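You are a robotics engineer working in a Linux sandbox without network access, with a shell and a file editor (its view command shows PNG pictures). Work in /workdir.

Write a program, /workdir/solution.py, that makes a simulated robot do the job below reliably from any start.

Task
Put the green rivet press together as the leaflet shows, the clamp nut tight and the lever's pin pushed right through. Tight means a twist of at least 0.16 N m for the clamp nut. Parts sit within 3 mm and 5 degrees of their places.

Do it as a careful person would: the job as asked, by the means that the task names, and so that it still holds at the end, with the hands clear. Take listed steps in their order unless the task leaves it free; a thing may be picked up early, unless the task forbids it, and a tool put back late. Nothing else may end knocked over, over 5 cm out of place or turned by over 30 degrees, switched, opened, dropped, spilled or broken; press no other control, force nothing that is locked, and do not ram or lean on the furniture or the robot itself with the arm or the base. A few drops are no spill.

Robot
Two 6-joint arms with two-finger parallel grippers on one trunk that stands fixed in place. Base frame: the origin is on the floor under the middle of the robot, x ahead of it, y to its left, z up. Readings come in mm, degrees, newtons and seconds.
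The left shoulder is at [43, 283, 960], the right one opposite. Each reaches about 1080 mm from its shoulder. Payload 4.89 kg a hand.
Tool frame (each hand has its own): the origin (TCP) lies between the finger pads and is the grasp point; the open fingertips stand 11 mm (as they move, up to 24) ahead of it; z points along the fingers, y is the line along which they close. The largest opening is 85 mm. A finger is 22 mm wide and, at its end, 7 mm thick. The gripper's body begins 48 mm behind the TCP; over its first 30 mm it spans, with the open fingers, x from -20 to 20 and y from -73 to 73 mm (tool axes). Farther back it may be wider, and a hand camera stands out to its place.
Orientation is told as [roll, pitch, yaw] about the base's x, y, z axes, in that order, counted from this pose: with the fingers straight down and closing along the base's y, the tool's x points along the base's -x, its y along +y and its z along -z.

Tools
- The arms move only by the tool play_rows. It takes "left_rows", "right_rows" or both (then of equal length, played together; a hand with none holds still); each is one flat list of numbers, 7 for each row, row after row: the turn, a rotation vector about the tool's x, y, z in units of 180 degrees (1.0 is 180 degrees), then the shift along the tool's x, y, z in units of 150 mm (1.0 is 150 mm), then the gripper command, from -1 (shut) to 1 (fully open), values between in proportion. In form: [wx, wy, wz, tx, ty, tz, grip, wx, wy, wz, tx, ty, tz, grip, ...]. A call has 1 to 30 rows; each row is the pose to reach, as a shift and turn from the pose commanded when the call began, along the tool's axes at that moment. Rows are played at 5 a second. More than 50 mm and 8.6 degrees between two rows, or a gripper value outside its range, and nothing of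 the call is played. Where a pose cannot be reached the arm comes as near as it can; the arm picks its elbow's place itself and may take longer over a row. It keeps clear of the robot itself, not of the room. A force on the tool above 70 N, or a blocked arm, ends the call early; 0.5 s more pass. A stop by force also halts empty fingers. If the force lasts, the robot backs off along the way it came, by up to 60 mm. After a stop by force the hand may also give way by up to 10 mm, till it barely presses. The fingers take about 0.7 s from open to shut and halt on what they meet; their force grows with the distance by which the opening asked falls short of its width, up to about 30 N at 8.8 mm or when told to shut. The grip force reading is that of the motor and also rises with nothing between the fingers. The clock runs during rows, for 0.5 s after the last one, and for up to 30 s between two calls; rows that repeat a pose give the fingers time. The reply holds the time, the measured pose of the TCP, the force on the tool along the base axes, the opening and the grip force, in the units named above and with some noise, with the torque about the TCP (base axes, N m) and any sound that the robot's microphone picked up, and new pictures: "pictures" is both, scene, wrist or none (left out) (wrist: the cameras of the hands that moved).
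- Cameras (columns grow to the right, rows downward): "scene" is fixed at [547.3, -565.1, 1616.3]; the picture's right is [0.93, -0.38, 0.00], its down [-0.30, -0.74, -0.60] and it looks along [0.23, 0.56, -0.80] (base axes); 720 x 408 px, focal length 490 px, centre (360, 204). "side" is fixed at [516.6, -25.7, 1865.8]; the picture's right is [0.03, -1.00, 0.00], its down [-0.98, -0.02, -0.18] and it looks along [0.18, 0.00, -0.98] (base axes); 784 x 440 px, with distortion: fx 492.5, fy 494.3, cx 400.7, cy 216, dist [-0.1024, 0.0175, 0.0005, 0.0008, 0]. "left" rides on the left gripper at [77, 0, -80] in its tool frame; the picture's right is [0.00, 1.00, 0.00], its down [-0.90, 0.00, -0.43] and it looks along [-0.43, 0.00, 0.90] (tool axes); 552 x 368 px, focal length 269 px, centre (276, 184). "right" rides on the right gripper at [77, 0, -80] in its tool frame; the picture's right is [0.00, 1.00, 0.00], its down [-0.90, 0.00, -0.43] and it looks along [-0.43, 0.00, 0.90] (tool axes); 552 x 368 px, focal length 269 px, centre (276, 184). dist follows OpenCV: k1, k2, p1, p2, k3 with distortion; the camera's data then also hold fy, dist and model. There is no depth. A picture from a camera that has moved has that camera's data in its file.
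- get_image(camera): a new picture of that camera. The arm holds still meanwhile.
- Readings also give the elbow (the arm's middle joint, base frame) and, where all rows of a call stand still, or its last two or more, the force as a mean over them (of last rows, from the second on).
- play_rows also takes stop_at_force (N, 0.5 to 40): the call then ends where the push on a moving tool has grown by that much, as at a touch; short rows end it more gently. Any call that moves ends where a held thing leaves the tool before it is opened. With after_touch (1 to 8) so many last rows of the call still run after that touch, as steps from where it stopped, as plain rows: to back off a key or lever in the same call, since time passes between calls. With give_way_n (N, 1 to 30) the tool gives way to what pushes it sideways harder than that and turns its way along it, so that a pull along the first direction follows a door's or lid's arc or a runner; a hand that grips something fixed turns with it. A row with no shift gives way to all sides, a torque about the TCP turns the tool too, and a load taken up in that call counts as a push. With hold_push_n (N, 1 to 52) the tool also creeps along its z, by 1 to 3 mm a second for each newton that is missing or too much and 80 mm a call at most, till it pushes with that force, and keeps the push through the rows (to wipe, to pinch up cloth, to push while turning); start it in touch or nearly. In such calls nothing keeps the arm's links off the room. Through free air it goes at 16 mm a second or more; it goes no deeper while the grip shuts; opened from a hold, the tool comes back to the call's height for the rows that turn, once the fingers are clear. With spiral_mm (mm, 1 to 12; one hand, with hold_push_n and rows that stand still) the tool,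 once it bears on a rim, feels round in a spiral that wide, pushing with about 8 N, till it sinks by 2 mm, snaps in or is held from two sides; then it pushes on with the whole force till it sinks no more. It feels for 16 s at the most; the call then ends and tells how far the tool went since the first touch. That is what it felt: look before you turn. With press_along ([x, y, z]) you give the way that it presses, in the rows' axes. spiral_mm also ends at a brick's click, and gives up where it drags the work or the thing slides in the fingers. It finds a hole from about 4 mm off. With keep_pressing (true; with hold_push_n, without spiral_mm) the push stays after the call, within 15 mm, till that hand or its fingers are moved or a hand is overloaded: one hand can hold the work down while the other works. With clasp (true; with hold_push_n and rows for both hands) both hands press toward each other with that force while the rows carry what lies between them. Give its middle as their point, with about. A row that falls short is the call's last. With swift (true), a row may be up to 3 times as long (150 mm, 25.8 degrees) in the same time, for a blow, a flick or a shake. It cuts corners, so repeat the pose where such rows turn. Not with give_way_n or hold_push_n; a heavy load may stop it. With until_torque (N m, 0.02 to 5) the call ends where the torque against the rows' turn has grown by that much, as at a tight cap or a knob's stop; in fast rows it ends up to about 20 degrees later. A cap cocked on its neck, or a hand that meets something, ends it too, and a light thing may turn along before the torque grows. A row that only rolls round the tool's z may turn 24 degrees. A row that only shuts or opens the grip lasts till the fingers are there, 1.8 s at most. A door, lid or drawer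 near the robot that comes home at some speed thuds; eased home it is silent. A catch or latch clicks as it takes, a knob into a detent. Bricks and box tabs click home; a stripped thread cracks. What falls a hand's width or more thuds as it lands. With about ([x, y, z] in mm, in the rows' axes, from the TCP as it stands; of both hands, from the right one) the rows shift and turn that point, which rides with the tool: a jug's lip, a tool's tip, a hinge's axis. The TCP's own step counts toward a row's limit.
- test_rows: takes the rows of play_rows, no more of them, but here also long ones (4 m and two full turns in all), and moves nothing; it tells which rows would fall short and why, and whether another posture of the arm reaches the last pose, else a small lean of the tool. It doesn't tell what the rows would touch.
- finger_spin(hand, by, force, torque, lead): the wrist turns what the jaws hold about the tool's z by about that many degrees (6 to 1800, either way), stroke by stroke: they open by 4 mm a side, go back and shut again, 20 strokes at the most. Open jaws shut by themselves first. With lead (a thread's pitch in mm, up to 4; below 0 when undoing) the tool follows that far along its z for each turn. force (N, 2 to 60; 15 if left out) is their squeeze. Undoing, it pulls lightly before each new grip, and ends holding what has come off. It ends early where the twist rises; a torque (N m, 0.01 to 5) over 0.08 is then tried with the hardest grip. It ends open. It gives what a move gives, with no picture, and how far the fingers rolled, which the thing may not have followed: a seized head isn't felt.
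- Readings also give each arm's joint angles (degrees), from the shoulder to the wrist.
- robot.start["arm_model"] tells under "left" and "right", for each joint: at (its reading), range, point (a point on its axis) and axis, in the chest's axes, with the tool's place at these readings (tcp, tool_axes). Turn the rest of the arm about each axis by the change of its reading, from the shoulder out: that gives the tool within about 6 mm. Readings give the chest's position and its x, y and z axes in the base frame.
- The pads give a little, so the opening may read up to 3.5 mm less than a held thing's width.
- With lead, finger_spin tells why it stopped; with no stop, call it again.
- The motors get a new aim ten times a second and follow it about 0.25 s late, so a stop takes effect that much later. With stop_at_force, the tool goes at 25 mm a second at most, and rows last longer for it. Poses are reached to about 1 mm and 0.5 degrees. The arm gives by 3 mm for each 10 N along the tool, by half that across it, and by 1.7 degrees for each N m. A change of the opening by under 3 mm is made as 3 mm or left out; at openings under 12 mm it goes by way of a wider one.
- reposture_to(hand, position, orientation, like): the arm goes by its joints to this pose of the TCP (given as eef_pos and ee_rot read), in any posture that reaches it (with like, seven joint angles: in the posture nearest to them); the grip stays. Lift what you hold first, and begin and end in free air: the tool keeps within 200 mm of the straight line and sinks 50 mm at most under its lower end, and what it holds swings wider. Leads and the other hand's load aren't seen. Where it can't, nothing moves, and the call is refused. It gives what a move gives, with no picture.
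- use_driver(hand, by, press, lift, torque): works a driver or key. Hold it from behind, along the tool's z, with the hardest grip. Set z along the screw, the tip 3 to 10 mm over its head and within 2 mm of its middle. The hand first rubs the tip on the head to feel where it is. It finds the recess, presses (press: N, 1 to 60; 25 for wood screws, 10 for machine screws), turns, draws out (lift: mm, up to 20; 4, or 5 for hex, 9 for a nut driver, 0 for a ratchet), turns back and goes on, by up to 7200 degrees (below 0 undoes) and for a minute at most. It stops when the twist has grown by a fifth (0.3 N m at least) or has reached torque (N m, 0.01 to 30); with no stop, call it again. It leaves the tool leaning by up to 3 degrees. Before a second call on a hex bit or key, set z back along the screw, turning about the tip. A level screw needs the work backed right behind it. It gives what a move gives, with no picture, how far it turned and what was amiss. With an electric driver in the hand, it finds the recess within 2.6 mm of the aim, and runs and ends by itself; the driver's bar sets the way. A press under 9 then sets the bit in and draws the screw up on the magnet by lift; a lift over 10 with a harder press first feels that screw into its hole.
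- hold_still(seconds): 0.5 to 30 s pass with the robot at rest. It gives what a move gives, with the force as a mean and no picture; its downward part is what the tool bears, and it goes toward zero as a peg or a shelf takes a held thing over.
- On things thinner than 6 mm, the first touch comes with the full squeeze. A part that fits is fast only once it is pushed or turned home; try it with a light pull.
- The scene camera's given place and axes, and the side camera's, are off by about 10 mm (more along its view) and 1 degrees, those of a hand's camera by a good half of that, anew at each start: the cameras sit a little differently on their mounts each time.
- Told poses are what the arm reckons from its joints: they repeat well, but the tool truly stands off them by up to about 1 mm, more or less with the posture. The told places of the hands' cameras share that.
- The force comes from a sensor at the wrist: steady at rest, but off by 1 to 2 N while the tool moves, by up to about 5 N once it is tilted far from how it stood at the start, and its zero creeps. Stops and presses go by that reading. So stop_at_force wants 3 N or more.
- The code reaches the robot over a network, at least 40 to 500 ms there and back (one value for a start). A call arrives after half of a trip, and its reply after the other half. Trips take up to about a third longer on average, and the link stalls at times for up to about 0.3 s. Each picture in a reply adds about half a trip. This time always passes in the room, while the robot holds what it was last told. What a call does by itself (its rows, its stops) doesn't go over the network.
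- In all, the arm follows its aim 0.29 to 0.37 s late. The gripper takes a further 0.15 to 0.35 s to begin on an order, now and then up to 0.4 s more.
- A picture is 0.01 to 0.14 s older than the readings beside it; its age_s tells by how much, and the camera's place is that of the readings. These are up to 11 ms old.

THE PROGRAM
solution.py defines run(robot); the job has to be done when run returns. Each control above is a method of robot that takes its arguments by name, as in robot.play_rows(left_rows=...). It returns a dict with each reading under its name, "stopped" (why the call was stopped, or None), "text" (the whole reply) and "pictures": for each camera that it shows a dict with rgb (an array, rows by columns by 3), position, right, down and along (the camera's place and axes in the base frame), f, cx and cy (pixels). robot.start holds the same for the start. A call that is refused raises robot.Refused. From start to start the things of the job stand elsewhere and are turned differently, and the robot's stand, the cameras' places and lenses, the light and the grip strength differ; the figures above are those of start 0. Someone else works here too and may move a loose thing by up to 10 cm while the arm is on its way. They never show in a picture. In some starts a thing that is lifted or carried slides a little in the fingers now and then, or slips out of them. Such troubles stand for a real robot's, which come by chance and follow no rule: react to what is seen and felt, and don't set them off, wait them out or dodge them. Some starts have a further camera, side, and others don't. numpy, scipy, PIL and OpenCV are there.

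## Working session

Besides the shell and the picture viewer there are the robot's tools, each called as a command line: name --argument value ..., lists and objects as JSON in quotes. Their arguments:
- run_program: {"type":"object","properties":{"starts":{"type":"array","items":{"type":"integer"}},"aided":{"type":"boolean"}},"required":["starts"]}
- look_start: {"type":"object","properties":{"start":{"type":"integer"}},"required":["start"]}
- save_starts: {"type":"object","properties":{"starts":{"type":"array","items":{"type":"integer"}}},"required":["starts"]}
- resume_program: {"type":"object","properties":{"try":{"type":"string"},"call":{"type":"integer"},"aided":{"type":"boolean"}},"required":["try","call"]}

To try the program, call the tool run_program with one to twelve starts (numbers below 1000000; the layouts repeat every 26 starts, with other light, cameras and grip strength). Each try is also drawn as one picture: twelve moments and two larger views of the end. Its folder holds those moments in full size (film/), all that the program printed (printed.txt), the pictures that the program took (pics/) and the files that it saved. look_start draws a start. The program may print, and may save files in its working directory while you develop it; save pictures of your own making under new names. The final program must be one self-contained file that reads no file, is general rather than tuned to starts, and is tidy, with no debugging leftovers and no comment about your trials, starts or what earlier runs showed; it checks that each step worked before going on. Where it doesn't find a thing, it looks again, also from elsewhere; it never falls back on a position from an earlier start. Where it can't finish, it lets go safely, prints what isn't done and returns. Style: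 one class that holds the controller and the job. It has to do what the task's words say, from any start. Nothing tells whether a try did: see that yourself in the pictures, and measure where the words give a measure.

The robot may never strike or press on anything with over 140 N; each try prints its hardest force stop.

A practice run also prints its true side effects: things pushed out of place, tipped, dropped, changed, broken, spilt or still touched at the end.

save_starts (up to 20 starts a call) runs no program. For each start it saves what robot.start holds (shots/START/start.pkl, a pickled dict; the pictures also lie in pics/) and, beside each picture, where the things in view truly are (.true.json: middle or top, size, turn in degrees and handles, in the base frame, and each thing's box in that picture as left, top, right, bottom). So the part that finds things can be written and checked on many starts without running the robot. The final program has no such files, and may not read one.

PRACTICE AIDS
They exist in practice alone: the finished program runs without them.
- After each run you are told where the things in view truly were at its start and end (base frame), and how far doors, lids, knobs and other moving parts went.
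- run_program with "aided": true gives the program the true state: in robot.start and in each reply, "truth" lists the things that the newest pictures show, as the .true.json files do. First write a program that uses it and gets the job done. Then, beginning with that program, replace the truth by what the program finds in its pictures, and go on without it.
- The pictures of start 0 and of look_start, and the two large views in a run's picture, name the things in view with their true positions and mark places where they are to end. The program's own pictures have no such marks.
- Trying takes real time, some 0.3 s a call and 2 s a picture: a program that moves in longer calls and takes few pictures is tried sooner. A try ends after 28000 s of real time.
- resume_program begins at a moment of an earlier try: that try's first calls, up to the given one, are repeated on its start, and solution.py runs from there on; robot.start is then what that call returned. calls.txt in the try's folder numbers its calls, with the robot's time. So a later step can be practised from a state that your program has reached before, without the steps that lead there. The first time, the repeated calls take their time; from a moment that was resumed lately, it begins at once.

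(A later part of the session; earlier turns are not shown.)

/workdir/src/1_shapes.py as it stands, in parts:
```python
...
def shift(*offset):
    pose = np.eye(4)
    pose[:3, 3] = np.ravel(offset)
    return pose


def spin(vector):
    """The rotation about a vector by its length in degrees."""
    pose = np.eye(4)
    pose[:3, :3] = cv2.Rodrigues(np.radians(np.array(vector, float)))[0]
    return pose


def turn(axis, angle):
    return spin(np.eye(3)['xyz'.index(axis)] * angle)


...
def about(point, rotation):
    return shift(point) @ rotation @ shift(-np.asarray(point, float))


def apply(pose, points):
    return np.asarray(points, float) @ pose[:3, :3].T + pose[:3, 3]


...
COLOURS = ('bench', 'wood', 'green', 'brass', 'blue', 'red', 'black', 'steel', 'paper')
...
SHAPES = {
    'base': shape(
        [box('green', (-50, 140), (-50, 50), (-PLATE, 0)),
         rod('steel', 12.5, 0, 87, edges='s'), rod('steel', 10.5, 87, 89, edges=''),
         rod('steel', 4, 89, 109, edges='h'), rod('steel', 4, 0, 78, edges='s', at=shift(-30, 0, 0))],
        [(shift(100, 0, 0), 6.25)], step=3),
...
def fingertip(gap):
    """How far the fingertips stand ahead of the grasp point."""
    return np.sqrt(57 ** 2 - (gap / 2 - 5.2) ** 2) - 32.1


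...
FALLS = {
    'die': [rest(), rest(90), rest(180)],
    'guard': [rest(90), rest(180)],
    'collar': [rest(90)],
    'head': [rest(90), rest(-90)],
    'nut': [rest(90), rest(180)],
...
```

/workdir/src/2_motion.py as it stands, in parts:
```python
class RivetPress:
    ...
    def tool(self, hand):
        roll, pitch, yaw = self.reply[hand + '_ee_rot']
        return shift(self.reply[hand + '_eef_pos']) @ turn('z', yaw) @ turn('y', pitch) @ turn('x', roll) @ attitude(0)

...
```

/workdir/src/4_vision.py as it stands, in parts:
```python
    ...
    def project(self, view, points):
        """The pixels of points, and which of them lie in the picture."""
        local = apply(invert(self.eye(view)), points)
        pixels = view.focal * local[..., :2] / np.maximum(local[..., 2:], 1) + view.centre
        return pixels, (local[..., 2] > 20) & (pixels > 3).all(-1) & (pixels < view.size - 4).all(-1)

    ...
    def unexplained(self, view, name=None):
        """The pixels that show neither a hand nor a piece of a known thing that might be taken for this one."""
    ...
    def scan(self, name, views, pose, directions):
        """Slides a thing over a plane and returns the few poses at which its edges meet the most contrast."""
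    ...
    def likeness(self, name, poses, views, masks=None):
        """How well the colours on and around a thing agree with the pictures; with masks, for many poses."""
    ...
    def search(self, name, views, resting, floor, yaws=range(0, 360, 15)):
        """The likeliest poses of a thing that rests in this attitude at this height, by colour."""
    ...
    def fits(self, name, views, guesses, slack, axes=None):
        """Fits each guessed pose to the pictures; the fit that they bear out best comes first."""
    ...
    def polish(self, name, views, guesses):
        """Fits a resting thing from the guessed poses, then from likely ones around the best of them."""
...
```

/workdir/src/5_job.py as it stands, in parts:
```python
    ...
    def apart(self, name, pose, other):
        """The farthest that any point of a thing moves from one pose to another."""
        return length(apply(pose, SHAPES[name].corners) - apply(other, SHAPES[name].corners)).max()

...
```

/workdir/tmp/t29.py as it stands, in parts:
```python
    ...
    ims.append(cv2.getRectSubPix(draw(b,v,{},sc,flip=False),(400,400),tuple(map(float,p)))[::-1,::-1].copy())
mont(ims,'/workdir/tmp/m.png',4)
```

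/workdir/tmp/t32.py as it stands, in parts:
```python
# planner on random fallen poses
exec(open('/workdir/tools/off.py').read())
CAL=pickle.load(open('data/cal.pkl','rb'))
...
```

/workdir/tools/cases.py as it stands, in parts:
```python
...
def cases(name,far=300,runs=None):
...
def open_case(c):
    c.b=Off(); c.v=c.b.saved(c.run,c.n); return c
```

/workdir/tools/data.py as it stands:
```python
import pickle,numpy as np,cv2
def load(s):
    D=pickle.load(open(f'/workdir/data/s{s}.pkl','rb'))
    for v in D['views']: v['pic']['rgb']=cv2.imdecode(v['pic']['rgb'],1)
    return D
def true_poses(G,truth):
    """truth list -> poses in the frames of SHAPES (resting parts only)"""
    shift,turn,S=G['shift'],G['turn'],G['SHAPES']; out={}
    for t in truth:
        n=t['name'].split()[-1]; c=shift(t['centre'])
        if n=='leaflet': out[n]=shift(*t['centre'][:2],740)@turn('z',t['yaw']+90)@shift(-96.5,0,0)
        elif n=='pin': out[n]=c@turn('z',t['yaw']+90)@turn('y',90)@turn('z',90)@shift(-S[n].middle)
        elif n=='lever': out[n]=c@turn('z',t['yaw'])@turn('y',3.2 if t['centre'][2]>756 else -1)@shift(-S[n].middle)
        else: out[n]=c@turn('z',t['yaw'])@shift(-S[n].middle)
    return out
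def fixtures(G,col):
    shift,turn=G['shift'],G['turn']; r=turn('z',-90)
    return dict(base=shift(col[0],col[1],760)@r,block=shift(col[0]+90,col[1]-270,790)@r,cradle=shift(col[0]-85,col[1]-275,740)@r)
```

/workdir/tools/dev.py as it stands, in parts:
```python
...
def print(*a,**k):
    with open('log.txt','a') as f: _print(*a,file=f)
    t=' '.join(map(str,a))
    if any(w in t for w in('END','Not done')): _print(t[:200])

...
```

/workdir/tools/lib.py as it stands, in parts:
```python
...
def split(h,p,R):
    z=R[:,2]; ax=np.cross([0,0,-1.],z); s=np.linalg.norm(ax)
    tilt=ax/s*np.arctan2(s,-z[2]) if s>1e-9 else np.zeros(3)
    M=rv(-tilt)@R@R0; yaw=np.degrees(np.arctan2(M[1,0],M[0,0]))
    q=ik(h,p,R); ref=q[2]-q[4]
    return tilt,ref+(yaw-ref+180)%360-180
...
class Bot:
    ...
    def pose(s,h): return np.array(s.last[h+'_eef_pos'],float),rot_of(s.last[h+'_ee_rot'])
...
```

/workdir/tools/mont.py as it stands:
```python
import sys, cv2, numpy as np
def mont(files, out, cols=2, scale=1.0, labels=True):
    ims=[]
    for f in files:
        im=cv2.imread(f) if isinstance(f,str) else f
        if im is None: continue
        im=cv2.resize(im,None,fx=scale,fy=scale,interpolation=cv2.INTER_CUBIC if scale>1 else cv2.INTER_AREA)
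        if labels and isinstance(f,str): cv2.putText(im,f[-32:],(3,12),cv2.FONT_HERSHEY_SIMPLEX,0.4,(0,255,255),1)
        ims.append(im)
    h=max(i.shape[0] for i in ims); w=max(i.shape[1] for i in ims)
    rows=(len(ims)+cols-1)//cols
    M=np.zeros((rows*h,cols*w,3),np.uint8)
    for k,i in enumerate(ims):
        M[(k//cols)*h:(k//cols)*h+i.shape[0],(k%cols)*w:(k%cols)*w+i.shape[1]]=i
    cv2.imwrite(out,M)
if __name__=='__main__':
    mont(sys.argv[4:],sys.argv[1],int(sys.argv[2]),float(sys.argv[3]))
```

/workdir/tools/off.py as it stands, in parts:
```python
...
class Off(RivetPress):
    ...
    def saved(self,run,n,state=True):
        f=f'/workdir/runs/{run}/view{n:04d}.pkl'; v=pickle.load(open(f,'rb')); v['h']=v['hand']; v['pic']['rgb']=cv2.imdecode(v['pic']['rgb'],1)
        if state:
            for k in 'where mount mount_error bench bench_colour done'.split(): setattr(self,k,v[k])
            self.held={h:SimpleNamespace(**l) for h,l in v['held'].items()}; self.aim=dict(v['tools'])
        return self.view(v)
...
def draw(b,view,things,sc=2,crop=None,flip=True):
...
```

```bash
cd /workdir; export OMP_NUM_THREADS=1 OPENBLAS_NUM_THREADS=1; cat > tmp/t34.py <<'E'
"""true pose against the best wrong rival, on in-hand views"""
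exec(open('/workdir/tools/cases.py').read())
rows=[]
for name in sys.argv[2:]:
    allc=cases(name,far=450); cs=[c for c in allc if c.kind=='own']; seen={}
    for c in cs:
        side=[s for s in allc if s.kind=='side' and s.run==c.run and s.n==c.n+1]
        open_case(c); b,v=c.b,c.v; load=b.held[c.hand]; tool=v.tools[c.hand]; pose=c.pose; views=[v]
        key=(c.run,load.origin.tobytes(),bool(side),tuple((tool[:3,3]/8).round())); seen[key]=seen.get(key,0)+1
        if seen[key]>1: continue
        if side: views.append(b.saved(c.run,c.n+1,state=False))
        give=1 if name=='lever' else .15
        true=b.fits(name,views,[pose],(1,.5,.7,.15,give,give),tool)[0]
        pads,plane=apply(tool,(0,0,fingertip(load.width)-6)),tool[:3,[0,2]].T
        tilted=[about(pads,spin(tool[:3,1]*a))@pose for a in (0,-3,3,-7,7,-14,14,-24,24)]
        tilted+=[b.scan(name,views,g,plane)[0] for g in tilted]
        A=b.fits(name,views,b.scan(name,views,pose,plane),(3,.5,3,.15,give,give),tool); B=b.fits(name,views,tilted,(3,.5,3,.15,3,give),tool)
        rows.append(dict(name=name,run=c.run,n=c.n,two=bool(side),true=(true.support,true.colour,b.apart(name,pose,true.pose)),
            A=[(f.support,f.colour,b.apart(name,pose,f.pose),apply(f.pose,SHAPES[name].middle)-apply(pose,SHAPES[name].middle)) for f in A],
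            B=[(f.support,f.colour,b.apart(name,pose,f.pose),apply(f.pose,SHAPES[name].middle)-apply(pose,SHAPES[name].middle)) for f in B]))
pickle.dump(rows,open(f'/workdir/tmp/riv{sys.argv[1]}.pkl','wb'))
E
(timeout 560 python tmp/t34.py 1 spring die ram nut guard & timeout 560 python tmp/t34.py 2 pin lever collar head; wait); cat > tmp/t35.py <<'E'
import pickle,numpy as np
R=sum((pickle.load(open(f'/workdir/tmp/riv{k}.pkl','rb')) for k in(1,2)),[])
for name in 'die guard collar head nut spring ram lever pin'.split():
  for two in(0,1):
    rs=[r for r in R if r['name']==name and r['two']==two]
    if not rs: continue
    line=f"{name:6s} {two} n={len(rs):3d} sup {np.percentile([r['true'][0] for r in rs],[0,10,50]).round(2)} col {np.percentile([r['true'][1] for r in rs],[0,50]).round(2)}"
    for k in (0,1):
        g=np.array([max([f[0]+k*f[1] for f in r['A']+r['B'] if f[2]>4] or [0])-r['true'][0]-k*r['true'][1] for r in rs])
        line+=f' | gain{k} {np.percentile(g,[50,90,100]).round(2)}'
    print(line)
E
python tmp/t35.py
```

```text
die    0 n= 48 sup [0.25 0.67 0.74] col [0.22 0.44] | gain0 [-0.05  0.02  0.53] | gain1 [-0.03  0.05  0.55]
die    1 n=  1 sup [0.61 0.61 0.61] col [0.53 0.53] | gain0 [-0.05 -0.05 -0.05] | gain1 [-0.08 -0.08 -0.08]
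guard  0 n= 32 sup [0.64 0.76 0.81] col [0.45 0.53] | gain0 [-0.35 -0.26 -0.16] | gain1 [-0.29 -0.19 -0.16]
collar 0 n= 35 sup [0.58 0.73 0.86] col [0.1 0.4] | gain0 [-0.25 -0.14 -0.08] | gain1 [-0.17 -0.12 -0.06]
collar 1 n=  1 sup [0.91 0.91 0.91] col [0.44 0.44] | gain0 [-0.39 -0.39 -0.39] | gain1 [-0.3 -0.3 -0.3]
head   0 n= 35 sup [0.31 0.59 0.71] col [0.46 0.65] | gain0 [-0.38 -0.24  0.37] | gain1 [-0.42 -0.29  0.42]
nut    0 n= 34 sup [0.55 0.61 0.72] col [0.12 0.43] | gain0 [-0.31 -0.15 -0.13] | gain1 [-0.26 -0.15 -0.05]
nut    1 n=  1 sup [0.82 0.82 0.82] col [0.49 0.49] | gain0 [-0.51 -0.51 -0.51] | gain1 [-0.45 -0.45 -0.45]
spring 0 n= 42 sup [0.37 0.55 0.72] col [0.32 0.42] | gain0 [0.04 0.17 0.22] | gain1 [0.1  0.24 0.4 ]
spring 1 n= 10 sup [0.56 0.66 0.76] col [0.38 0.43] | gain0 [-0.06  0.    0.1 ] | gain1 [0.01 0.07 0.07]
ram    0 n= 30 sup [0.55 0.69 0.75] col [0.09 0.65] | gain0 [-0.01  0.03  0.11] | gain1 [-0.12  0.02  0.05]
ram    1 n=  2 sup [0.64 0.64 0.66] col [0.37 0.39] | gain0 [-0.11 -0.1  -0.09] | gain1 [-0.13 -0.1  -0.1 ]
lever  0 n= 46 sup [0.48 0.61 0.73] col [0.18 0.4 ] | gain0 [0.01 0.09 0.16] | gain1 [0.03 0.16 0.21]
lever  1 n= 56 sup [0.19 0.42 0.68] col [0.14 0.46] | gain0 [-0.06  0.21  0.6 ] | gain1 [-0.04  0.27  0.86]
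pin    0 n= 79 sup [0.04 0.09 0.74] col [0.   0.21] | gain0 [-0.14  0.46  0.68] | gain1 [-0.12  0.53  0.76]
```

```bash
cd /workdir; export OMP_NUM_THREADS=1 OPENBLAS_NUM_THREADS=1; cat > tmp/t36.py <<'E'
exec(open('/workdir/tools/off.py').read())
b=Off(); ims=[]
for n in (571,575,457):
    v=b.saved('031_start1',n); r=FALLS['ram'][0][0]
    P=shift(778,-170,750)@turn('z',-61-90)@r@shift(0,0,-47)
    cands=[shift(778,-170,750)@turn('z',a)@r@shift(0,0,-47) for a in (-151,-61,29,119)]
    T=max((b.polish('ram',[v],[c]) for c in cands),key=lambda f:f.worth); print('true',T.support,T.colour,T.pose[:3,3],T.pose[:3,2])
    S=b.search('ram',[v],r,b.bench.high)
    for p in S: print('   ',apply(p,SHAPES['ram'].middle),p[:3,2],b.likeness('ram',p[None],[v],[b.unexplained(v,'ram')]))
    print('  true like',b.likeness('ram',T.pose[None],[v],[b.unexplained(v,'ram')]))
    c=(b.project(v,np.array([[778,-170,750.]]))[0][0]+.5)*2.5
    def cr(im): return cv2.getRectSubPix(im,(400,400),tuple(map(float,c)))
    ims.append(cr(draw(b,v,{'ram':T.pose},2.5,flip=False)))
    ims.append(cr(draw(b,v,{'ram':S[0]},2.5,flip=False)))
    m=np.dstack([v.colours[COLOURS.index('steel')],b.unexplained(v,'ram')*.4,v.colours[COLOURS.index('brass')]]).astype(np.float32)
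    ims.append(cr(cv2.resize((m*255).astype(np.uint8),None,fx=2.5,fy=2.5)))
mont(ims,'/workdir/tmp/m.png',3)
E
python tmp/t36.py
```

```text
true 0.6079294671630224 0.4996426010688689 [ 795.9 -213.5  745.7] [-0.4  0.9  0.1]
    [584.9 -19.7 750.6] [0.5 0.9 0.1] [0.7]
    [ 766.2 -176.   750.6] [0.  1.  0.1] [0.5]
    [575.6 -39.3 750.6] [ 1.  -0.1  0.1] [0.5]
    [ 776.2 -162.9  750.6] [ 0.3 -0.9  0.1] [0.4]
  true like [0.5]
true 0.5051961334378423 0.3988577766368352 [ 793.2 -214.4  745.7] [-0.4  0.9  0.1]
    [596.6  -2.3 750.6] [0.5 0.9 0.1] [0.6]
    [574.7 -22.8 750.6] [0.9 0.5 0.1] [0.6]
    [579.  -29.9 750.6] [ 1.  -0.   0.1] [0.5]
    [ 765.9 -177.   750.6] [-0.   1.   0.1] [0.5]
  true like [0.4]
true 0.5286636902172057 0.3575568622641469 [ 799.2 -212.5  745.7] [-0.5  0.9  0.1]
    [582.5 -25.7 750.6] [0.5 0.9 0.1] [0.6]
    [ 761.8 -177.3  750.6] [0.1 1.  0.1] [0.6]
    [ 779.8 -170.7  750.6] [-0.4  0.9  0.1] [0.5]
    [ 758.2 -214.2  750.6] [0.2 1.  0.1] [0.5]
  true like [0.3]
```

View /workdir/tmp/m.png

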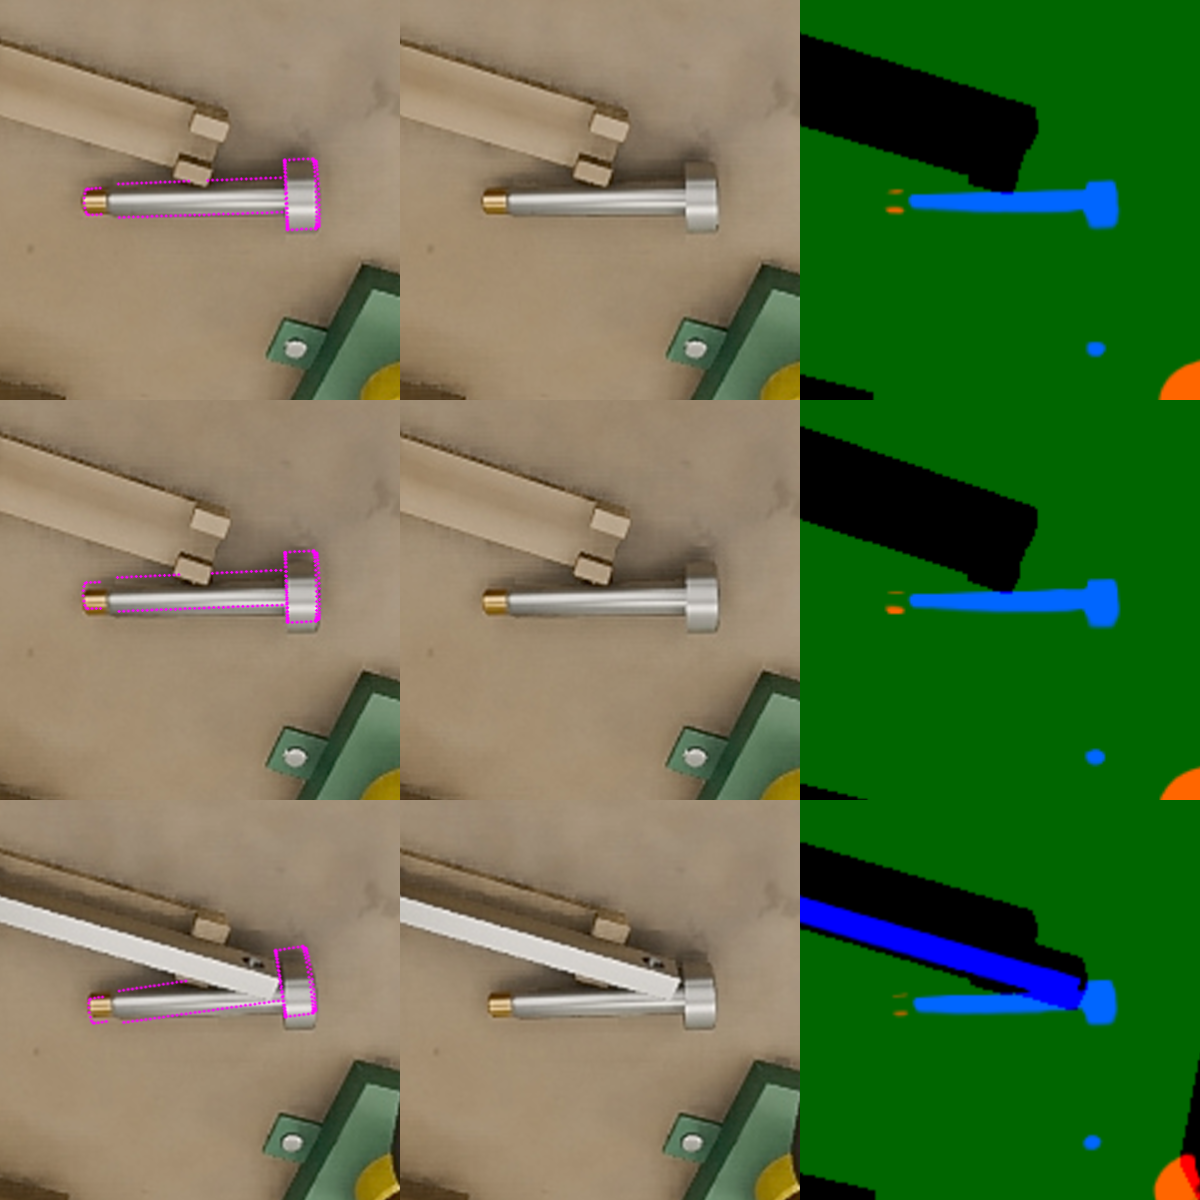

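```bash
cd /workdir; wc -l src/*; cat src/1_shapes.py; cat src/2_motion.py
```

```text
  450 src/1_shapes.py
  134 src/2_motion.py
  150 src/3_planning.py
  383 src/4_vision.py
  441 src/5_job.py
 1558 total
"""Puts the green rivet press together with a two-armed robot.

Lengths are in mm, angles in degrees, forces in N. A pose is a 4x4 matrix.
The things are found by fitting their known shapes to the hand cameras' pictures.
"""
from contextlib import suppress
from functools import lru_cache
from itertools import product, takewhile
from types import SimpleNamespace

import cv2
import numpy as np
from scipy.spatial import ConvexHull, cKDTree
from scipy.spatial.transform import Rotation


# ---------------------------------------------------------------- poses

def shift(*offset):
    pose = np.eye(4)
    pose[:3, 3] = np.ravel(offset)
    return pose


def spin(vector):
    """The rotation about a vector by its length in degrees."""
    pose = np.eye(4)
    pose[:3, :3] = cv2.Rodrigues(np.radians(np.array(vector, float)))[0]
    return pose


def turn(axis, angle):
    return spin(np.eye(3)['xyz'.index(axis)] * angle)


def spin_of(pose):
    return np.degrees(Rotation.from_matrix(pose[:3, :3]).as_rotvec())


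def about(point, rotation):
    return shift(point) @ rotation @ shift(-np.asarray(point, float))


def apply(pose, points):
    return np.asarray(points, float) @ pose[:3, :3].T + pose[:3, 3]


def invert(pose):
    return np.linalg.inv(pose)


def length(vectors):
    return np.linalg.norm(vectors, axis=-1)


def unit(vectors):
    return vectors / (length(vectors)[..., None] + 1e-12)


def bearing(vector):
    return np.degrees(np.arctan2(vector[1], vector[0]))


def wrap(angle):
    return (angle + 180) % 360 - 180


def swing(start, end):
    """The rotation vector of the shortest turn from one direction to another."""
    axis = np.cross(start, end)
    return unit(axis) * np.degrees(np.arctan2(length(axis), np.dot(start, end)))


def nudge(twist):
    return shift(twist[:3]) @ spin(twist[3:])


def flat_poses(places):
    """Poses for rows of x, y and yaw."""
    poses = np.tile(np.eye(4), (len(places), 1, 1))
    poses[:, :3, :3] = Rotation.from_euler('z', places[:, 2:], degrees=True).as_matrix()
    poses[:, :2, 3] = places[:, :2]
    return poses


def attitude(yaw, lean=0):
    """The tool with its camera at the back and its fingers leaning from straight down toward the yaw."""
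    return turn('z', yaw) @ turn('y', 180 - lean)


# ---------------------------------------------------------------- shapes

def polygon(radius, sides):
    angles = 2 * np.pi * np.arange(sides) / sides
    return radius * np.column_stack([np.cos(angles), np.sin(angles)])


def prism(colour, outline, low, high, edges='lsh', at=np.eye(4), radius=None, bore=None):
    """A convex solid, drawn out along z. Of its edges the low, side or high ones show in a picture."""
    outline = np.array(outline, float)
    outline = outline[ConvexHull(outline).vertices]
    normals = unit(np.roll(outline, -1, 0) - outline)[:, ::-1] * [1, -1]
    walls = np.column_stack([normals, np.zeros(len(normals)), -(normals * outline).sum(1)])
    planes = np.vstack([walls, [0, 0, -1, low], [0, 0, 1, -high]])
    corners = [np.column_stack([outline, np.full(len(outline), z)]) for z in (low, high)]
    return SimpleNamespace(colour=colour, planes=planes @ invert(at), normals=normals, edges=edges, at=at,
                           corners=[apply(at, c) for c in corners], outline=outline, low=low, high=high,
                           radius=radius, bore=bore)


def box(colour, xs, ys, zs, **more):
    return prism(colour, [(x, y) for x in xs for y in ys], *zs, **more)


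def rod(colour, radius, low, high, **more):
    return prism(colour, polygon(radius, 16), low, high, radius=radius, **more)


def stroke(start, end, step):
    """Points along a line, each with the line's direction."""
    count = max(2, int(length(end - start) / step))
    share = (np.arange(count)[:, None] + 1) / (count + 1)
    return np.hstack([start + share * (end - start), np.tile(unit(end - start), (count, 1))])


def circle(at, radius, step):
    around = np.pad(polygon(1, max(12, int(2 * np.pi * radius / step))), ((0, 0), (0, 1)))
    return np.hstack([apply(at, radius * around), np.cross([0, 0, 1], around) @ at[:3, :3].T])


def surface(solid, step):
    """Points spread over a solid's faces, each with the face's normal."""
    def spread(low, high):
        return np.linspace(low, high, 2 * int(np.ceil((high - low) / step)) + 1)[1::2]

    found = []
    for start, end, normal in zip(solid.outline, np.roll(solid.outline, -1, 0), solid.normals):
        found += [(*(start + unit(end - start) * far), z, *normal, 0)
                  for far in spread(0, length(end - start)) for z in spread(solid.low, solid.high)]
    for x in spread(solid.outline[:, 0].min(), solid.outline[:, 0].max()):
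        for y in spread(solid.outline[:, 1].min(), solid.outline[:, 1].max()):
            if (((x, y) - solid.outline) * solid.normals).sum(1).max() < 0 and np.hypot(x, y) >= (solid.bore or 0):
                found += [(x, y, solid.low, 0, 0, -1), (x, y, solid.high, 0, 0, 1)]
    found = np.array(found)
    return np.hstack([apply(solid.at, found[:, :3]), found[:, 3:] @ solid.at[:3, :3].T])


def shape(solids, holes=(), step=2.0, ribbed=False):
    """Gathers solids, the most eye-catching first, into a shape with points on its edges and surface.

    Of a ribbed shape only the silhouette is to be trusted."""
    edges = [circle(at, radius, step) for at, radius in holes]
    for solid in solids:
        for side, z, corners in zip('lh', (solid.low, solid.high), solid.corners):
            if side in solid.edges and solid.radius:
                edges.append(circle(solid.at @ shift(0, 0, z), solid.radius, step))
            elif side in solid.edges:
                edges += [stroke(a, b, step) for a, b in zip(corners, np.roll(corners, 1, 0))]
            if side in solid.edges and solid.bore:
                edges.append(circle(solid.at @ shift(0, 0, z), solid.bore, step))
        if 's' in solid.edges and not solid.radius:
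            edges += [stroke(a, b, step) for a, b in zip(*solid.corners)]
    skins = [surface(solid, 1.5 * step) for solid in solids]
    skin = np.vstack(skins)
    colours = np.concatenate([np.full(len(points), COLOURS.index(solid.colour))
                              for solid, points in zip(solids, skins)])
    outside = distance(solids, skin[:, :3] + 0.5 * skin[:, 3:]) > 0
    corners = np.vstack([c for solid in solids for c in solid.corners])
    first = solids[0]
    wider = first.outline + (3 + 2 * step) * unit(first.normals + np.roll(first.normals, 1, 0))
    wider = np.column_stack([wider, np.full(len(wider), first.high)])
    halo = np.vstack([stroke(a, b, 4 * step) for a, b in zip(wider, np.roll(wider, 1, 0))])
    halo = np.hstack([apply(first.at, halo[:, :3]), np.cross([0, 0, 1], halo[:, 3:]) @ first.at[:3, :3].T])
    middle = (corners.min(0) + corners.max(0)) / 2
    return SimpleNamespace(solids=solids, edges=edges, skin=skin[outside], colours=colours[outside], step=step,
                           corners=corners, halo=halo, middle=middle, ribbed=ribbed,
                           span=length(corners - middle).max(),
                           cloud=np.vstack([skin[outside, :3], corners] + [e[::2, :3] for e in edges]))


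def distance(solids, points):
    """How far each point lies outside the solids, never too much; below zero inside."""
    return np.min([(solid.planes[:, :3] @ points.T + solid.planes[:, 3:]).max(0) for solid in solids], axis=0)


def screened(solids, points, eye, grow):
    """Tells of each point whether one of the solids stands between it and the eye."""
    hidden = np.zeros(len(points), bool)
    for solid in solids:
        near = solid.planes[:, :3] @ points.T + solid.planes[:, 3:] - grow
        far = solid.planes[:, :3] @ eye[:, None] + solid.planes[:, 3:] - grow
        crossing = near / (near - far + 1e-12)
        enters = np.where(near > far, crossing, 0).max(0)
        leaves = np.where(near > far, 1, crossing).min(0)
        hidden |= np.maximum(enters, 0) < np.minimum(leaves, 1)
    return hidden


def outline_of(form, eye):
    """Points and directions on a shape's edges and round sides as seen from the eye, and their edges' numbers."""
    edges = list(form.edges)
    for solid in form.solids:
        if solid.radius and 's' in solid.edges:
            local = apply(invert(solid.at), eye)
            opening = np.arccos(min(1, solid.radius / (length(local[:2]) + 1e-9)))
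            for angle in np.arctan2(local[1], local[0]) + np.array([opening, -opening]):
                x, y = solid.radius * np.cos(angle), solid.radius * np.sin(angle)
                edges.append(stroke(*apply(solid.at, [(x, y, solid.low), (x, y, solid.high)]), form.step))
    if form.ribbed:
        edges = [edge[~screened(form.solids, 2 * edge[:, :3] - eye, eye, -0.25)] for edge in edges]
    numbers = np.repeat(np.arange(len(edges)), [len(edge) for edge in edges])
    edges = np.vstack(edges)
    return edges[:, :3], edges[:, 3:], numbers


COLOURS = ('bench', 'wood', 'green', 'brass', 'blue', 'red', 'black', 'steel', 'paper')
ALONG_X = turn('y', 90)
ALONG_Y = turn('x', -90)
FORK = 12.75
HANDLE = 11.85
PLATE = 20

SHAPES = {
    'base': shape(
        [box('green', (-50, 140), (-50, 50), (-PLATE, 0)),
         rod('steel', 12.5, 0, 87, edges='s'), rod('steel', 10.5, 87, 89, edges=''),
         rod('steel', 4, 89, 109, edges='h'), rod('steel', 4, 0, 78, edges='s', at=shift(-30, 0, 0))],
        [(shift(100, 0, 0), 6.25)], step=3),
    'block': shape(
        [box('wood', (-25, 85), (-22, 22), (-50, 0))], [(shift(60, 0, 0), 8)], step=3),
    'cradle': shape(
        [box('wood', (-55, 55), (-14, 14), (0, 8))]
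        + [box('wood', (x - 7, x + 7), ys, (8, 16)) for x in (-48, 48) for ys in ((-14, -6.4), (6.4, 14))]),
    'leaflet': shape(
        [box('paper', (0, 297), (-210, 210), (-2, 0), edges='h', at=turn('y', -63)),
         prism('paper', [(3, 0), (135, -260), (193, 0)], -208, 208, edges='', at=ALONG_Y)], step=10),
    'die': shape(
        [rod('brass', 10.95, 14.1, 32.6), rod('brass', 9.5, 32.6, 34.3, edges='h'),
         rod('brass', 5.8, 1, 14.1, edges='ls'), rod('brass', 4.8, 0, 1, edges='')], step=1.5),
    'guard': shape(
        [rod('brass', 22, 0, 18, edges='sh', bore=18.3), rod('brass', 22, 0, 5, edges='l', bore=11.6)]),
    'collar': shape(
        [rod('black', 18.85, 0, 60.2, bore=12.9)]),
    'head': shape(
        [box('green', (-42, 120), (-21, 21), (0, 30)),
         box('green', (52, 74), (-FORK, -5.75), (30, 92.5), edges='sh'),
         box('green', (52, 74), (5.75, FORK), (30, 92.5), edges='sh')],
        [(shift(0, 0, 30), 12.9), (shift(-30, 0, 30), 4.6), (shift(100, 0, 32), 12)]
        + [(shift(63, y, 82) @ ALONG_Y, 4.5) for y in (-FORK, FORK)], step=2.5),
    'nut': shape(
        [rod('black', 20.5, 4, 16, bore=4.2), rod('black', 16, 0, 4, edges='l')]),
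    'spring': shape(
        [rod('blue', 10.65, 1.4, 29.2, bore=8.2), rod('blue', 8.5, 0, 30, edges='')], step=1.5, ribbed=True),
    'ram': shape(
        [rod('steel', 13.9, 82.1, 93.1), rod('steel', 13, 93.1, 94.2, edges='h'), rod('steel', 6.9, 12, 82.1, edges='s'),
         rod('brass', 5.4, 0.8, 8, edges='ls'), rod('steel', 6, 8, 12, edges=''), rod('brass', 4.6, 0, 1, edges='')]),
    'lever': shape(
        [rod('red', HANDLE, 126, 210, edges='ls', at=ALONG_X), rod('red', 9, 210, 215.5, edges='h', at=ALONG_X),
         box('steel', (-10.1, 129), (-4.9, 4.9), (-8.7, 8.7))],
        [(shift(0, y, 0) @ ALONG_Y, 4.6) for y in (-4.9, 4.9)], step=2.5),
    'pin': shape(
        [prism('brass', polygon(9.15, 6), -25.8, 0), rod('steel', 4, 0, 28, edges='s'),
         rod('steel', 3.1, 28, 31.5, edges='h')], step=1.2),
}


def fingertip(gap):
    """How far the fingertips stand ahead of the grasp point."""
    return np.sqrt(57 ** 2 - (gap / 2 - 5.2) ** 2) - 32.1


@lru_cache(maxsize=None)
def hand_solids(gap):
    """The hand in its tool frame: two pads first, then fingers, links, body and camera."""
    inner, tip = gap / 2, fingertip(gap)
    outlines = [
        (11, [(inner, tip), (inner + 7.5, tip), (inner + 7.5, tip - 38), (inner, tip - 38)]),
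        (11, [(inner + 7, tip - 2), (inner + 14, tip - 5), (inner + 16, tip - 38), (inner + 7, tip - 38)]),
        (15, [(inner + 2, tip - 38), (inner + 33, tip - 38), (max(70, inner + 33), -62), (50, -92), (12, -92)]),
        (20, [(inner + 2, tip - 40), (inner + 14, tip - 40), (inner + 14, tip - 52), (30, -80), (8, -80), (8, -52)])]
    sideways = ALONG_X @ turn('z', 90)
    fingers = [prism('black', np.array(outline) * (side, 1), -width, width, at=sideways)
               for width, outline in outlines for side in (1, -1)]
    return fingers + [box('black', (-20, 20), (-42, 42), (-80, -48)),
                      prism('black', polygon(45, 12), -200, -78),
                      box('black', (30, 100), (-22, 22), (-118, -74))]


@lru_cache(maxsize=None)
def hand_corners(gap):
    return np.vstack([corners for solid in hand_solids(gap) for corners in solid.corners])


@lru_cache(maxsize=None)
def hand_cloud(gap):
    return np.vstack([hand_corners(gap)] + [surface(solid, 12)[:, :3] for solid in hand_solids(gap)])


# ---------------------------------------------------------------- pictures

def ramp(values, low, high):
    return np.clip((values - low) / (high - low), 0, 1)


def colour_maps(rgb, bench):
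    """For each of COLOURS, how much each pixel looks like it, judged against the bench's colour."""
    red, green, blue = cv2.split(np.log((cv2.GaussianBlur(rgb, (0, 0), 0.9) + 8) / (bench + 8)))
    vivid = np.clip(0.35 + 2.2 * np.log((bench[0] + 8) / (bench[2] + 8)), 0.7, 1.25)
    warm, cool, light = (red - green) / vivid, (blue - green) / vivid, (red + green + blue) / 3
    maps = {'blue': ramp(cool, 0.28, 0.48) * ramp(-warm, 0.2, 0.35), 'red': ramp(warm, 0.3, 0.55)}
    maps['green'] = ramp(-warm - 0.4 * np.maximum(cool, 0), 0.08, 0.22) * (1 - maps['blue'])
    maps['brass'] = ramp(-cool - 0.15 * np.maximum(-light, 0), 0.25, 0.55) * (1 - maps['red'])
    plain = 1 - np.max(list(maps.values()), axis=0)
    grey = ramp(cool - warm, 0.09, 0.22)
    maps['black'] = plain * np.maximum(grey * ramp(-light, 0.05, 0.3), ramp(-light, 0.8, 1.2))
    maps['steel'] = maps['paper'] = plain * grey * ramp(light, -0.25, 0)
    maps['bench'] = plain * (1 - grey) * ramp(light, -1.0, -0.6)
    slope = np.hypot(cv2.Sobel(light, cv2.CV_32F, 1, 0), cv2.Sobel(light, cv2.CV_32F, 0, 1))
    maps['wood'] = plain * ramp(slope, 0.1, 0.5)
    return np.array([maps[colour] for colour in COLOURS], np.float16)


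def nearest_edges(image, pixels, normals, reach):
    """Along each normal, the way to the most telling edge within reach, and that edge's strength."""
    if not len(pixels):
        return np.zeros((2, 0))
    way = np.arange(-reach - 1.5, reach + 1.51, 0.25)
    profile = 0
    for aside in (-0.8, 0, 0.8):
        spots = (pixels + aside * normals[:, ::-1] * [1, -1])[:, None] + normals[:, None] * way[:, None]
        profile = profile + cv2.remap(image, spots.astype(np.float32), None, cv2.INTER_CUBIC,
                                      borderMode=cv2.BORDER_REPLICATE) / 3
    slope, way = length(profile[:, 4:] - profile[:, :-4]), way[3:-3]
    before, peak, after = slope[:, :-2], slope[:, 1:-1], slope[:, 2:]
    worth = peak * ((peak >= before) & (peak > after)) * np.exp(-0.8 * (way / reach) ** 2)
    best = np.arange(len(pixels)), worth.argmax(1)
    bend = np.minimum(before[best] - 2 * peak[best] + after[best], -1e-6)
    found = worth[best] > 0
    return found * (way[best[1]] + 0.125 * (before[best] - after[best]) / bend), found * peak[best]


def robust_step(jacobian, found, slack, strain, reach, most=np.inf):
    """The change that best lays the edges on those found, outliers aside, and the share that then fits.

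    As the errors along an edge go together, a picture counts for no more than the most points."""
    misses = np.concatenate([edges.misses for edges in found])
    weights = np.concatenate([edges.weights for edges in found])
    say = np.concatenate([edges.weights / max(1, edges.weights.sum() / most) for edges in found])
    stiffness, scale, step = np.power(slack, -2.0), max(0.4, reach / 4), np.zeros(len(slack))
    for _ in range(8):
        trust = say / (scale ** 2 + (misses - jacobian @ step) ** 2) / 3
        step = np.linalg.solve(jacobian.T @ (jacobian * trust[:, None]) + np.diag(stiffness),
                               jacobian.T @ (trust * misses) - stiffness * strain)
    hits = np.minimum(2 * weights, 1) * (abs(misses - jacobian @ step) < 0.8)
    shares = np.concatenate([edges.shares for edges in found])
    return step, hits @ shares / (shares.sum() + found[0].wanted)


def leverage(found, frame):
    """How matched edge points move across their edges as they are shifted and turned in a frame."""
    pull = found.pull @ frame[:3, :3]
    return np.hstack([pull, np.radians(np.cross(apply(invert(frame), found.points), pull))])


def camera_pose(shot):
    pose = shift(shot['position'])
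    pose[:3, :3] = Rotation.from_matrix(np.transpose([shot['right'], shot['down'], shot['along']])).as_matrix()
    return pose


# ---------------------------------------------------------------- the job

def seat(parent, pose, depth, way=(0, 0, -1), search=polygon(1.8, 6)):
    """A part's place on its parent, the way that it goes in there, and how far before it may first touch.

    The search lists the sideways offsets at which to try again if it meets a rim."""
    way = unit(np.array(way, float))
    across = np.array([0, 1, 0] if way[0] else [1, 0, 0])
    return SimpleNamespace(parent=parent, pose=pose, depth=depth, way=way,
                           search=np.array(search) @ [across, np.cross(way, across)])


def grip(point, width, across=None, cost=0, lean=10, leeway=60, facing=(0, 0, 0)):
    """Where the pads close on a part, and along which of its axes; with none, across its round side.

    To fit the part, the hand has to lean about that much and face that way along it, so as to see its leading end."""
    return SimpleNamespace(point=point, width=width, across=across, cost=cost, lean=lean, leeway=leeway, facing=facing)


def spare(point, width, across=None, cost=2):
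    """A grip that serves only to shift a part about on the bench."""
    return grip(point, width, across, cost, leeway=0)


def rest(roll=0, pitch=0, height=0):
    """The attitude in which a part may rest, and how high over the bench."""
    return turn('y', pitch) @ turn('x', roll), height


SEATS = {
    'die': seat('base', shift(100, 0, -14), 14),
    'guard': seat('base', shift(100, 0, 0), 20),
    'collar': seat('base', shift(0, 0, 0), 109),
    'head': seat('base', shift(0, 0, 60), 49),
    'nut': seat('base', shift(0, 0, 98.5), 10.5, search=np.vstack([polygon(1.3, 6), polygon(2.4, 10)])),
    'spring': seat('head', shift(100, 0, 30), 2),
    'ram': seat('head', shift(100, 0, -22), 82),
    'lever': seat('head', shift(63, 0, 82) @ turn('y', -4), 21.5, way=(-4, 0, -1),
                  search=[(1.1, 0), (-1.1, 0), (2.2, 0), (-2.2, 0)]),
    'pin': seat('head', shift(63, -FORK, 82) @ ALONG_Y, 32, way=(0, 1, 0), search=polygon(1.6, 6)),
}
GRIPS = {
    'die': [grip((0, 0, 26), 22), spare((0, 0, 20), 22), spare((0, 0, 17), 34, 2)],
    'guard': [grip((0, 0, 11), 44), spare((0, 0, 6), 44)],
    'collar': [grip((0, 0, 51), 38), spare((0, 0, 30), 60, 2)],
    'head': [grip((28, 0, 19), 42, 1), grip((63, 0, 78), 25.5, 1, cost=3), spare((63, 0, 78), 22, 0)],
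    'nut': [grip((0, 0, 11), 41), spare((0, 0, 6), 41)],
    'spring': [grip((0, 0, 22), 22), spare((0, 0, 15), 30, 2)],
    'ram': [grip((0, 0, 88), 28), spare((0, 0, 66), 14)],
    'lever': [grip((108, 0, 1), 10, 1, lean=20, leeway=11, facing=(-1, 0, 0)),
              grip((90, 0, 1), 10, 1, cost=1, lean=25, leeway=6, facing=(-1, 0, 0)),
              spare((75, 0, 1), 10, 1), spare((55, 0, 1), 10, 1), spare((142, 0, 0), 23.4, cost=5)],
    'pin': [grip((0, 0, -14), 18, lean=15, facing=(0, 0, 1)), spare((0, 0, 15), 8), spare((0, 0, 3), 58, 2)],
}
RESTS = {name: [rest()] for name in SEATS}
RESTS.update(die=[rest(height=36)], lever=[rest(pitch=-1.1), rest(pitch=3.2, height=0.3)], pin=[rest(90)])
STOPS = {name: [rest(), rest(90)] for name in SEATS}
STOPS.update(head=[rest()], ram=[rest(84.75), rest()], lever=[rest(pitch=-1.1)], pin=[rest(90)])
FALLS = {
    'die': [rest(), rest(90), rest(180)],
    'guard': [rest(90), rest(180)],
    'collar': [rest(90)],
    'head': [rest(90), rest(-90)],
    'nut': [rest(90), rest(180)],
    'spring': [rest(90)],
    'ram': [rest(84.75), rest(180)],
    'lever': [rest(90, -2.7)],
    'pin': [rest()],
}
ROUND = ('die', 'guard', 'collar', 'nut', 'spring', 'ram', 'pin')
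REVERSIBLE = ('collar', 'spring')
HANDS = ('left', 'right')
WIDE = 85
LONGEST_STRETCH = 812
STEEPEST = -0.57
PICTURE_WORTH = 30
EDGE_WORTH = 14
PITCH = 1.25
TIGHT = 0.23
LEVER_DROOP = 2.2


class RivetPress:
    """The controller and the job. A step that goes wrong raises RuntimeError and is then tried afresh."""

    def __init__(self, robot):
        start = robot.start
        self.robot, self.reply = robot, start
        self.troubles = RuntimeError, ValueError, robot.Refused
        self.shoulder = {hand: np.add(start['chest position'], start['arm_model'][hand]['point'][0])
                         for hand in HANDS}
        self.aim = {hand: self.tool(hand) for hand in HANDS}
        self.opening = dict.fromkeys(HANDS, WIDE)
        self.held = {}
        self.mount = {hand: invert(self.tool(hand)) @ camera_pose(start['pictures'][hand]) for hand in HANDS}
        self.mount_error = {hand: np.eye(4) for hand in HANDS}
        self.bench_colour = {}
        self.bench = None
        self.views = []
        self.where = {}
        self.last_seen = {}
        self.handled = set()
        self.done = set()

    # ------------------------------------------------------------ moving

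    def tool(self, hand):
        roll, pitch, yaw = self.reply[hand + '_ee_rot']
        return shift(self.reply[hand + '_eef_pos']) @ turn('z', yaw) @ turn('y', pitch) @ turn('x', roll) @ attitude(0)

    def gap(self, hand):
        return self.reply[hand + '_finger_gap']

    def posture(self, hand, pose):
        """How far the arm is stretched and its wrist rolled at a pose, and where its wrist joints then are."""
        wrist = apply(pose, (0, 0, -242))
        arm, side = wrist - self.shoulder[hand], np.sign(self.shoulder[hand][1])
        heading = bearing(arm) + side * np.degrees(np.arcsin(134.3 / length(arm[:2])))
        ahead, aside = turn('z', heading)[:3, :2].T
        link = unit(np.cross(pose[:3, 2], aside))
        bend = arm - 100 * link
        roll = bearing([-pose[:3, 0] @ link, pose[:3, 1] @ link])
        return SimpleNamespace(stretch=np.hypot(bend @ ahead, bend[2]), roll=roll, yaw=heading - roll,
                               joints=wrist + [0 * link, -100 * link, 127 * side * aside - 100 * link])

    def within_reach(self, hand, pose):
        """The pose, drawn toward the shoulder as far as the arm's length demands."""
        inward = unit((self.shoulder[hand] - pose[:3, 3]) * [1, 1, 0])
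        return shift(1.1 * inward * max(0, self.posture(hand, pose).stretch - LONGEST_STRETCH)) @ pose

    def route(self, hand, start, end, pace=35, twirl=7):
        """Poses from one to another in even steps; the wrist turns the way that its joint allows."""
        ends = []
        for pose in (start, end):
            tilt, near = swing([0, 0, -1], pose[:3, 2]), self.posture(hand, pose).yaw
            yaw = bearing(-(spin(-tilt) @ pose)[:3, 0])
            ends.append(np.array([*pose[:3, 3], *tilt, near + wrap(yaw - near)]))
        change = ends[1] - ends[0]
        count = int(max(length(change[:3]) / pace, (length(change[3:6]) + abs(change[6])) / twirl)) + 1
        return [shift(at[:3]) @ spin(at[3:6]) @ attitude(at[6]) for at in np.linspace(*ends, count + 1)[1:]]

    def follow(self, hand, poses, **options):
        """Plays poses as rows and tells whether they ran to their end."""
        while poses:
            steps = [invert(self.aim[hand]) @ pose for pose in poses[:30]]
            steps = list(takewhile(lambda step: length(spin_of(step)) < 160, steps))
            rows = [float(value) for step in steps
                    for value in (*spin_of(step) / 180, *step[:3, 3] / 150, 2 * self.opening[hand] / WIDE - 1)]
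            self.reply = self.robot.play_rows(**{hand + '_rows': rows}, **options)
            strayed = self.reply['stopped'] or 'hold_push_n' in options
            self.aim[hand] = self.tool(hand) if strayed else poses[len(steps) - 1]
            if hand in self.held:
                self.where[self.held[hand].name] = self.tool(hand) @ invert(self.held[hand].grip)
            if self.reply['stopped']:
                return False
            poses = poses[len(steps):]
        return True

    def move(self, hand, goal, pace=35, twirl=7, **options):
        return self.follow(hand, self.route(hand, self.aim[hand], goal, pace, twirl) + [goal], **options)

    def move_by(self, hand, offset, **options):
        return self.move(hand, shift(offset) @ self.aim[hand], **options)

    def set_fingers(self, hand, opening):
        self.opening[hand] = min(opening, WIDE)
        self.follow(hand, [self.aim[hand]] * 3)

    def settle(self, hand, goal):
        """Moves a short way through free air and makes up for any sag or drift."""
        for _ in range(3):
            self.move(hand, goal, pace=15)
            miss = invert(goal) @ self.tool(hand)
            if length(miss[:3, 3]) < 0.8 and length(spin_of(miss)) < 0.5:
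                return
            self.aim[hand] = self.tool(hand)
        if length(miss[:3, 3]) > 3:
            raise RuntimeError(f'the {hand} hand does not get to where it should')

    def travel(self, hand, goal):
        """Goes to a pose over all that is in the way, no higher than needed."""
        start, cloud, ways = self.aim[hand], self.obstacles(hand), []
        gap = round(self.held[hand].width if hand in self.held else self.opening[hand])

        def room(poses):
            return min(self.clearance(hand, pose, gap, cloud, self.held.get(hand)) for pose in poses)

        for height in max(start[2, 3], goal[2, 3]) + np.arange(0, 260, 20):
            corners = [start] + [shift(0, 0, height - end[2, 3]) @ end for end in (start, goal)] + [goal]
            up, across, down = ([self.within_reach(hand, pose) for pose in self.route(hand, *leg, pace=25)]
                                for leg in zip(corners, corners[1:]))
            ways.append((min(room(across), 15 * room(up[2:] + down), 18), up + across + down))
            if ways[-1][0] >= 18:
                break
        margin, poses = max(ways, key=lambda way: way[0])
        if margin < 1:
            raise RuntimeError(f'there is no free way for the {hand} hand')
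        if not self.follow(hand, poses):
            raise RuntimeError(f'the {hand} hand was stopped on its way')
        self.settle(hand, goal)

    def park(self, hand):
        """Takes a hand out of the other's way; a loaded one stays over the bench."""
        spot = self.shoulder[hand] + [460, 0, 100]
        if hand in self.held:
            spot = self.bench.outline[:, 0].min() + 140, 0.85 * spot[1], self.bench.high + 200
        if length(self.aim[hand][:3, 3] - spot) > 10:
            self.travel(hand, shift(spot) @ attitude(0))

    def other(self, hand):
        return HANDS[1 - HANDS.index(hand)]

    def free_hands(self):
        return [hand for hand in HANDS if hand not in self.held]
```

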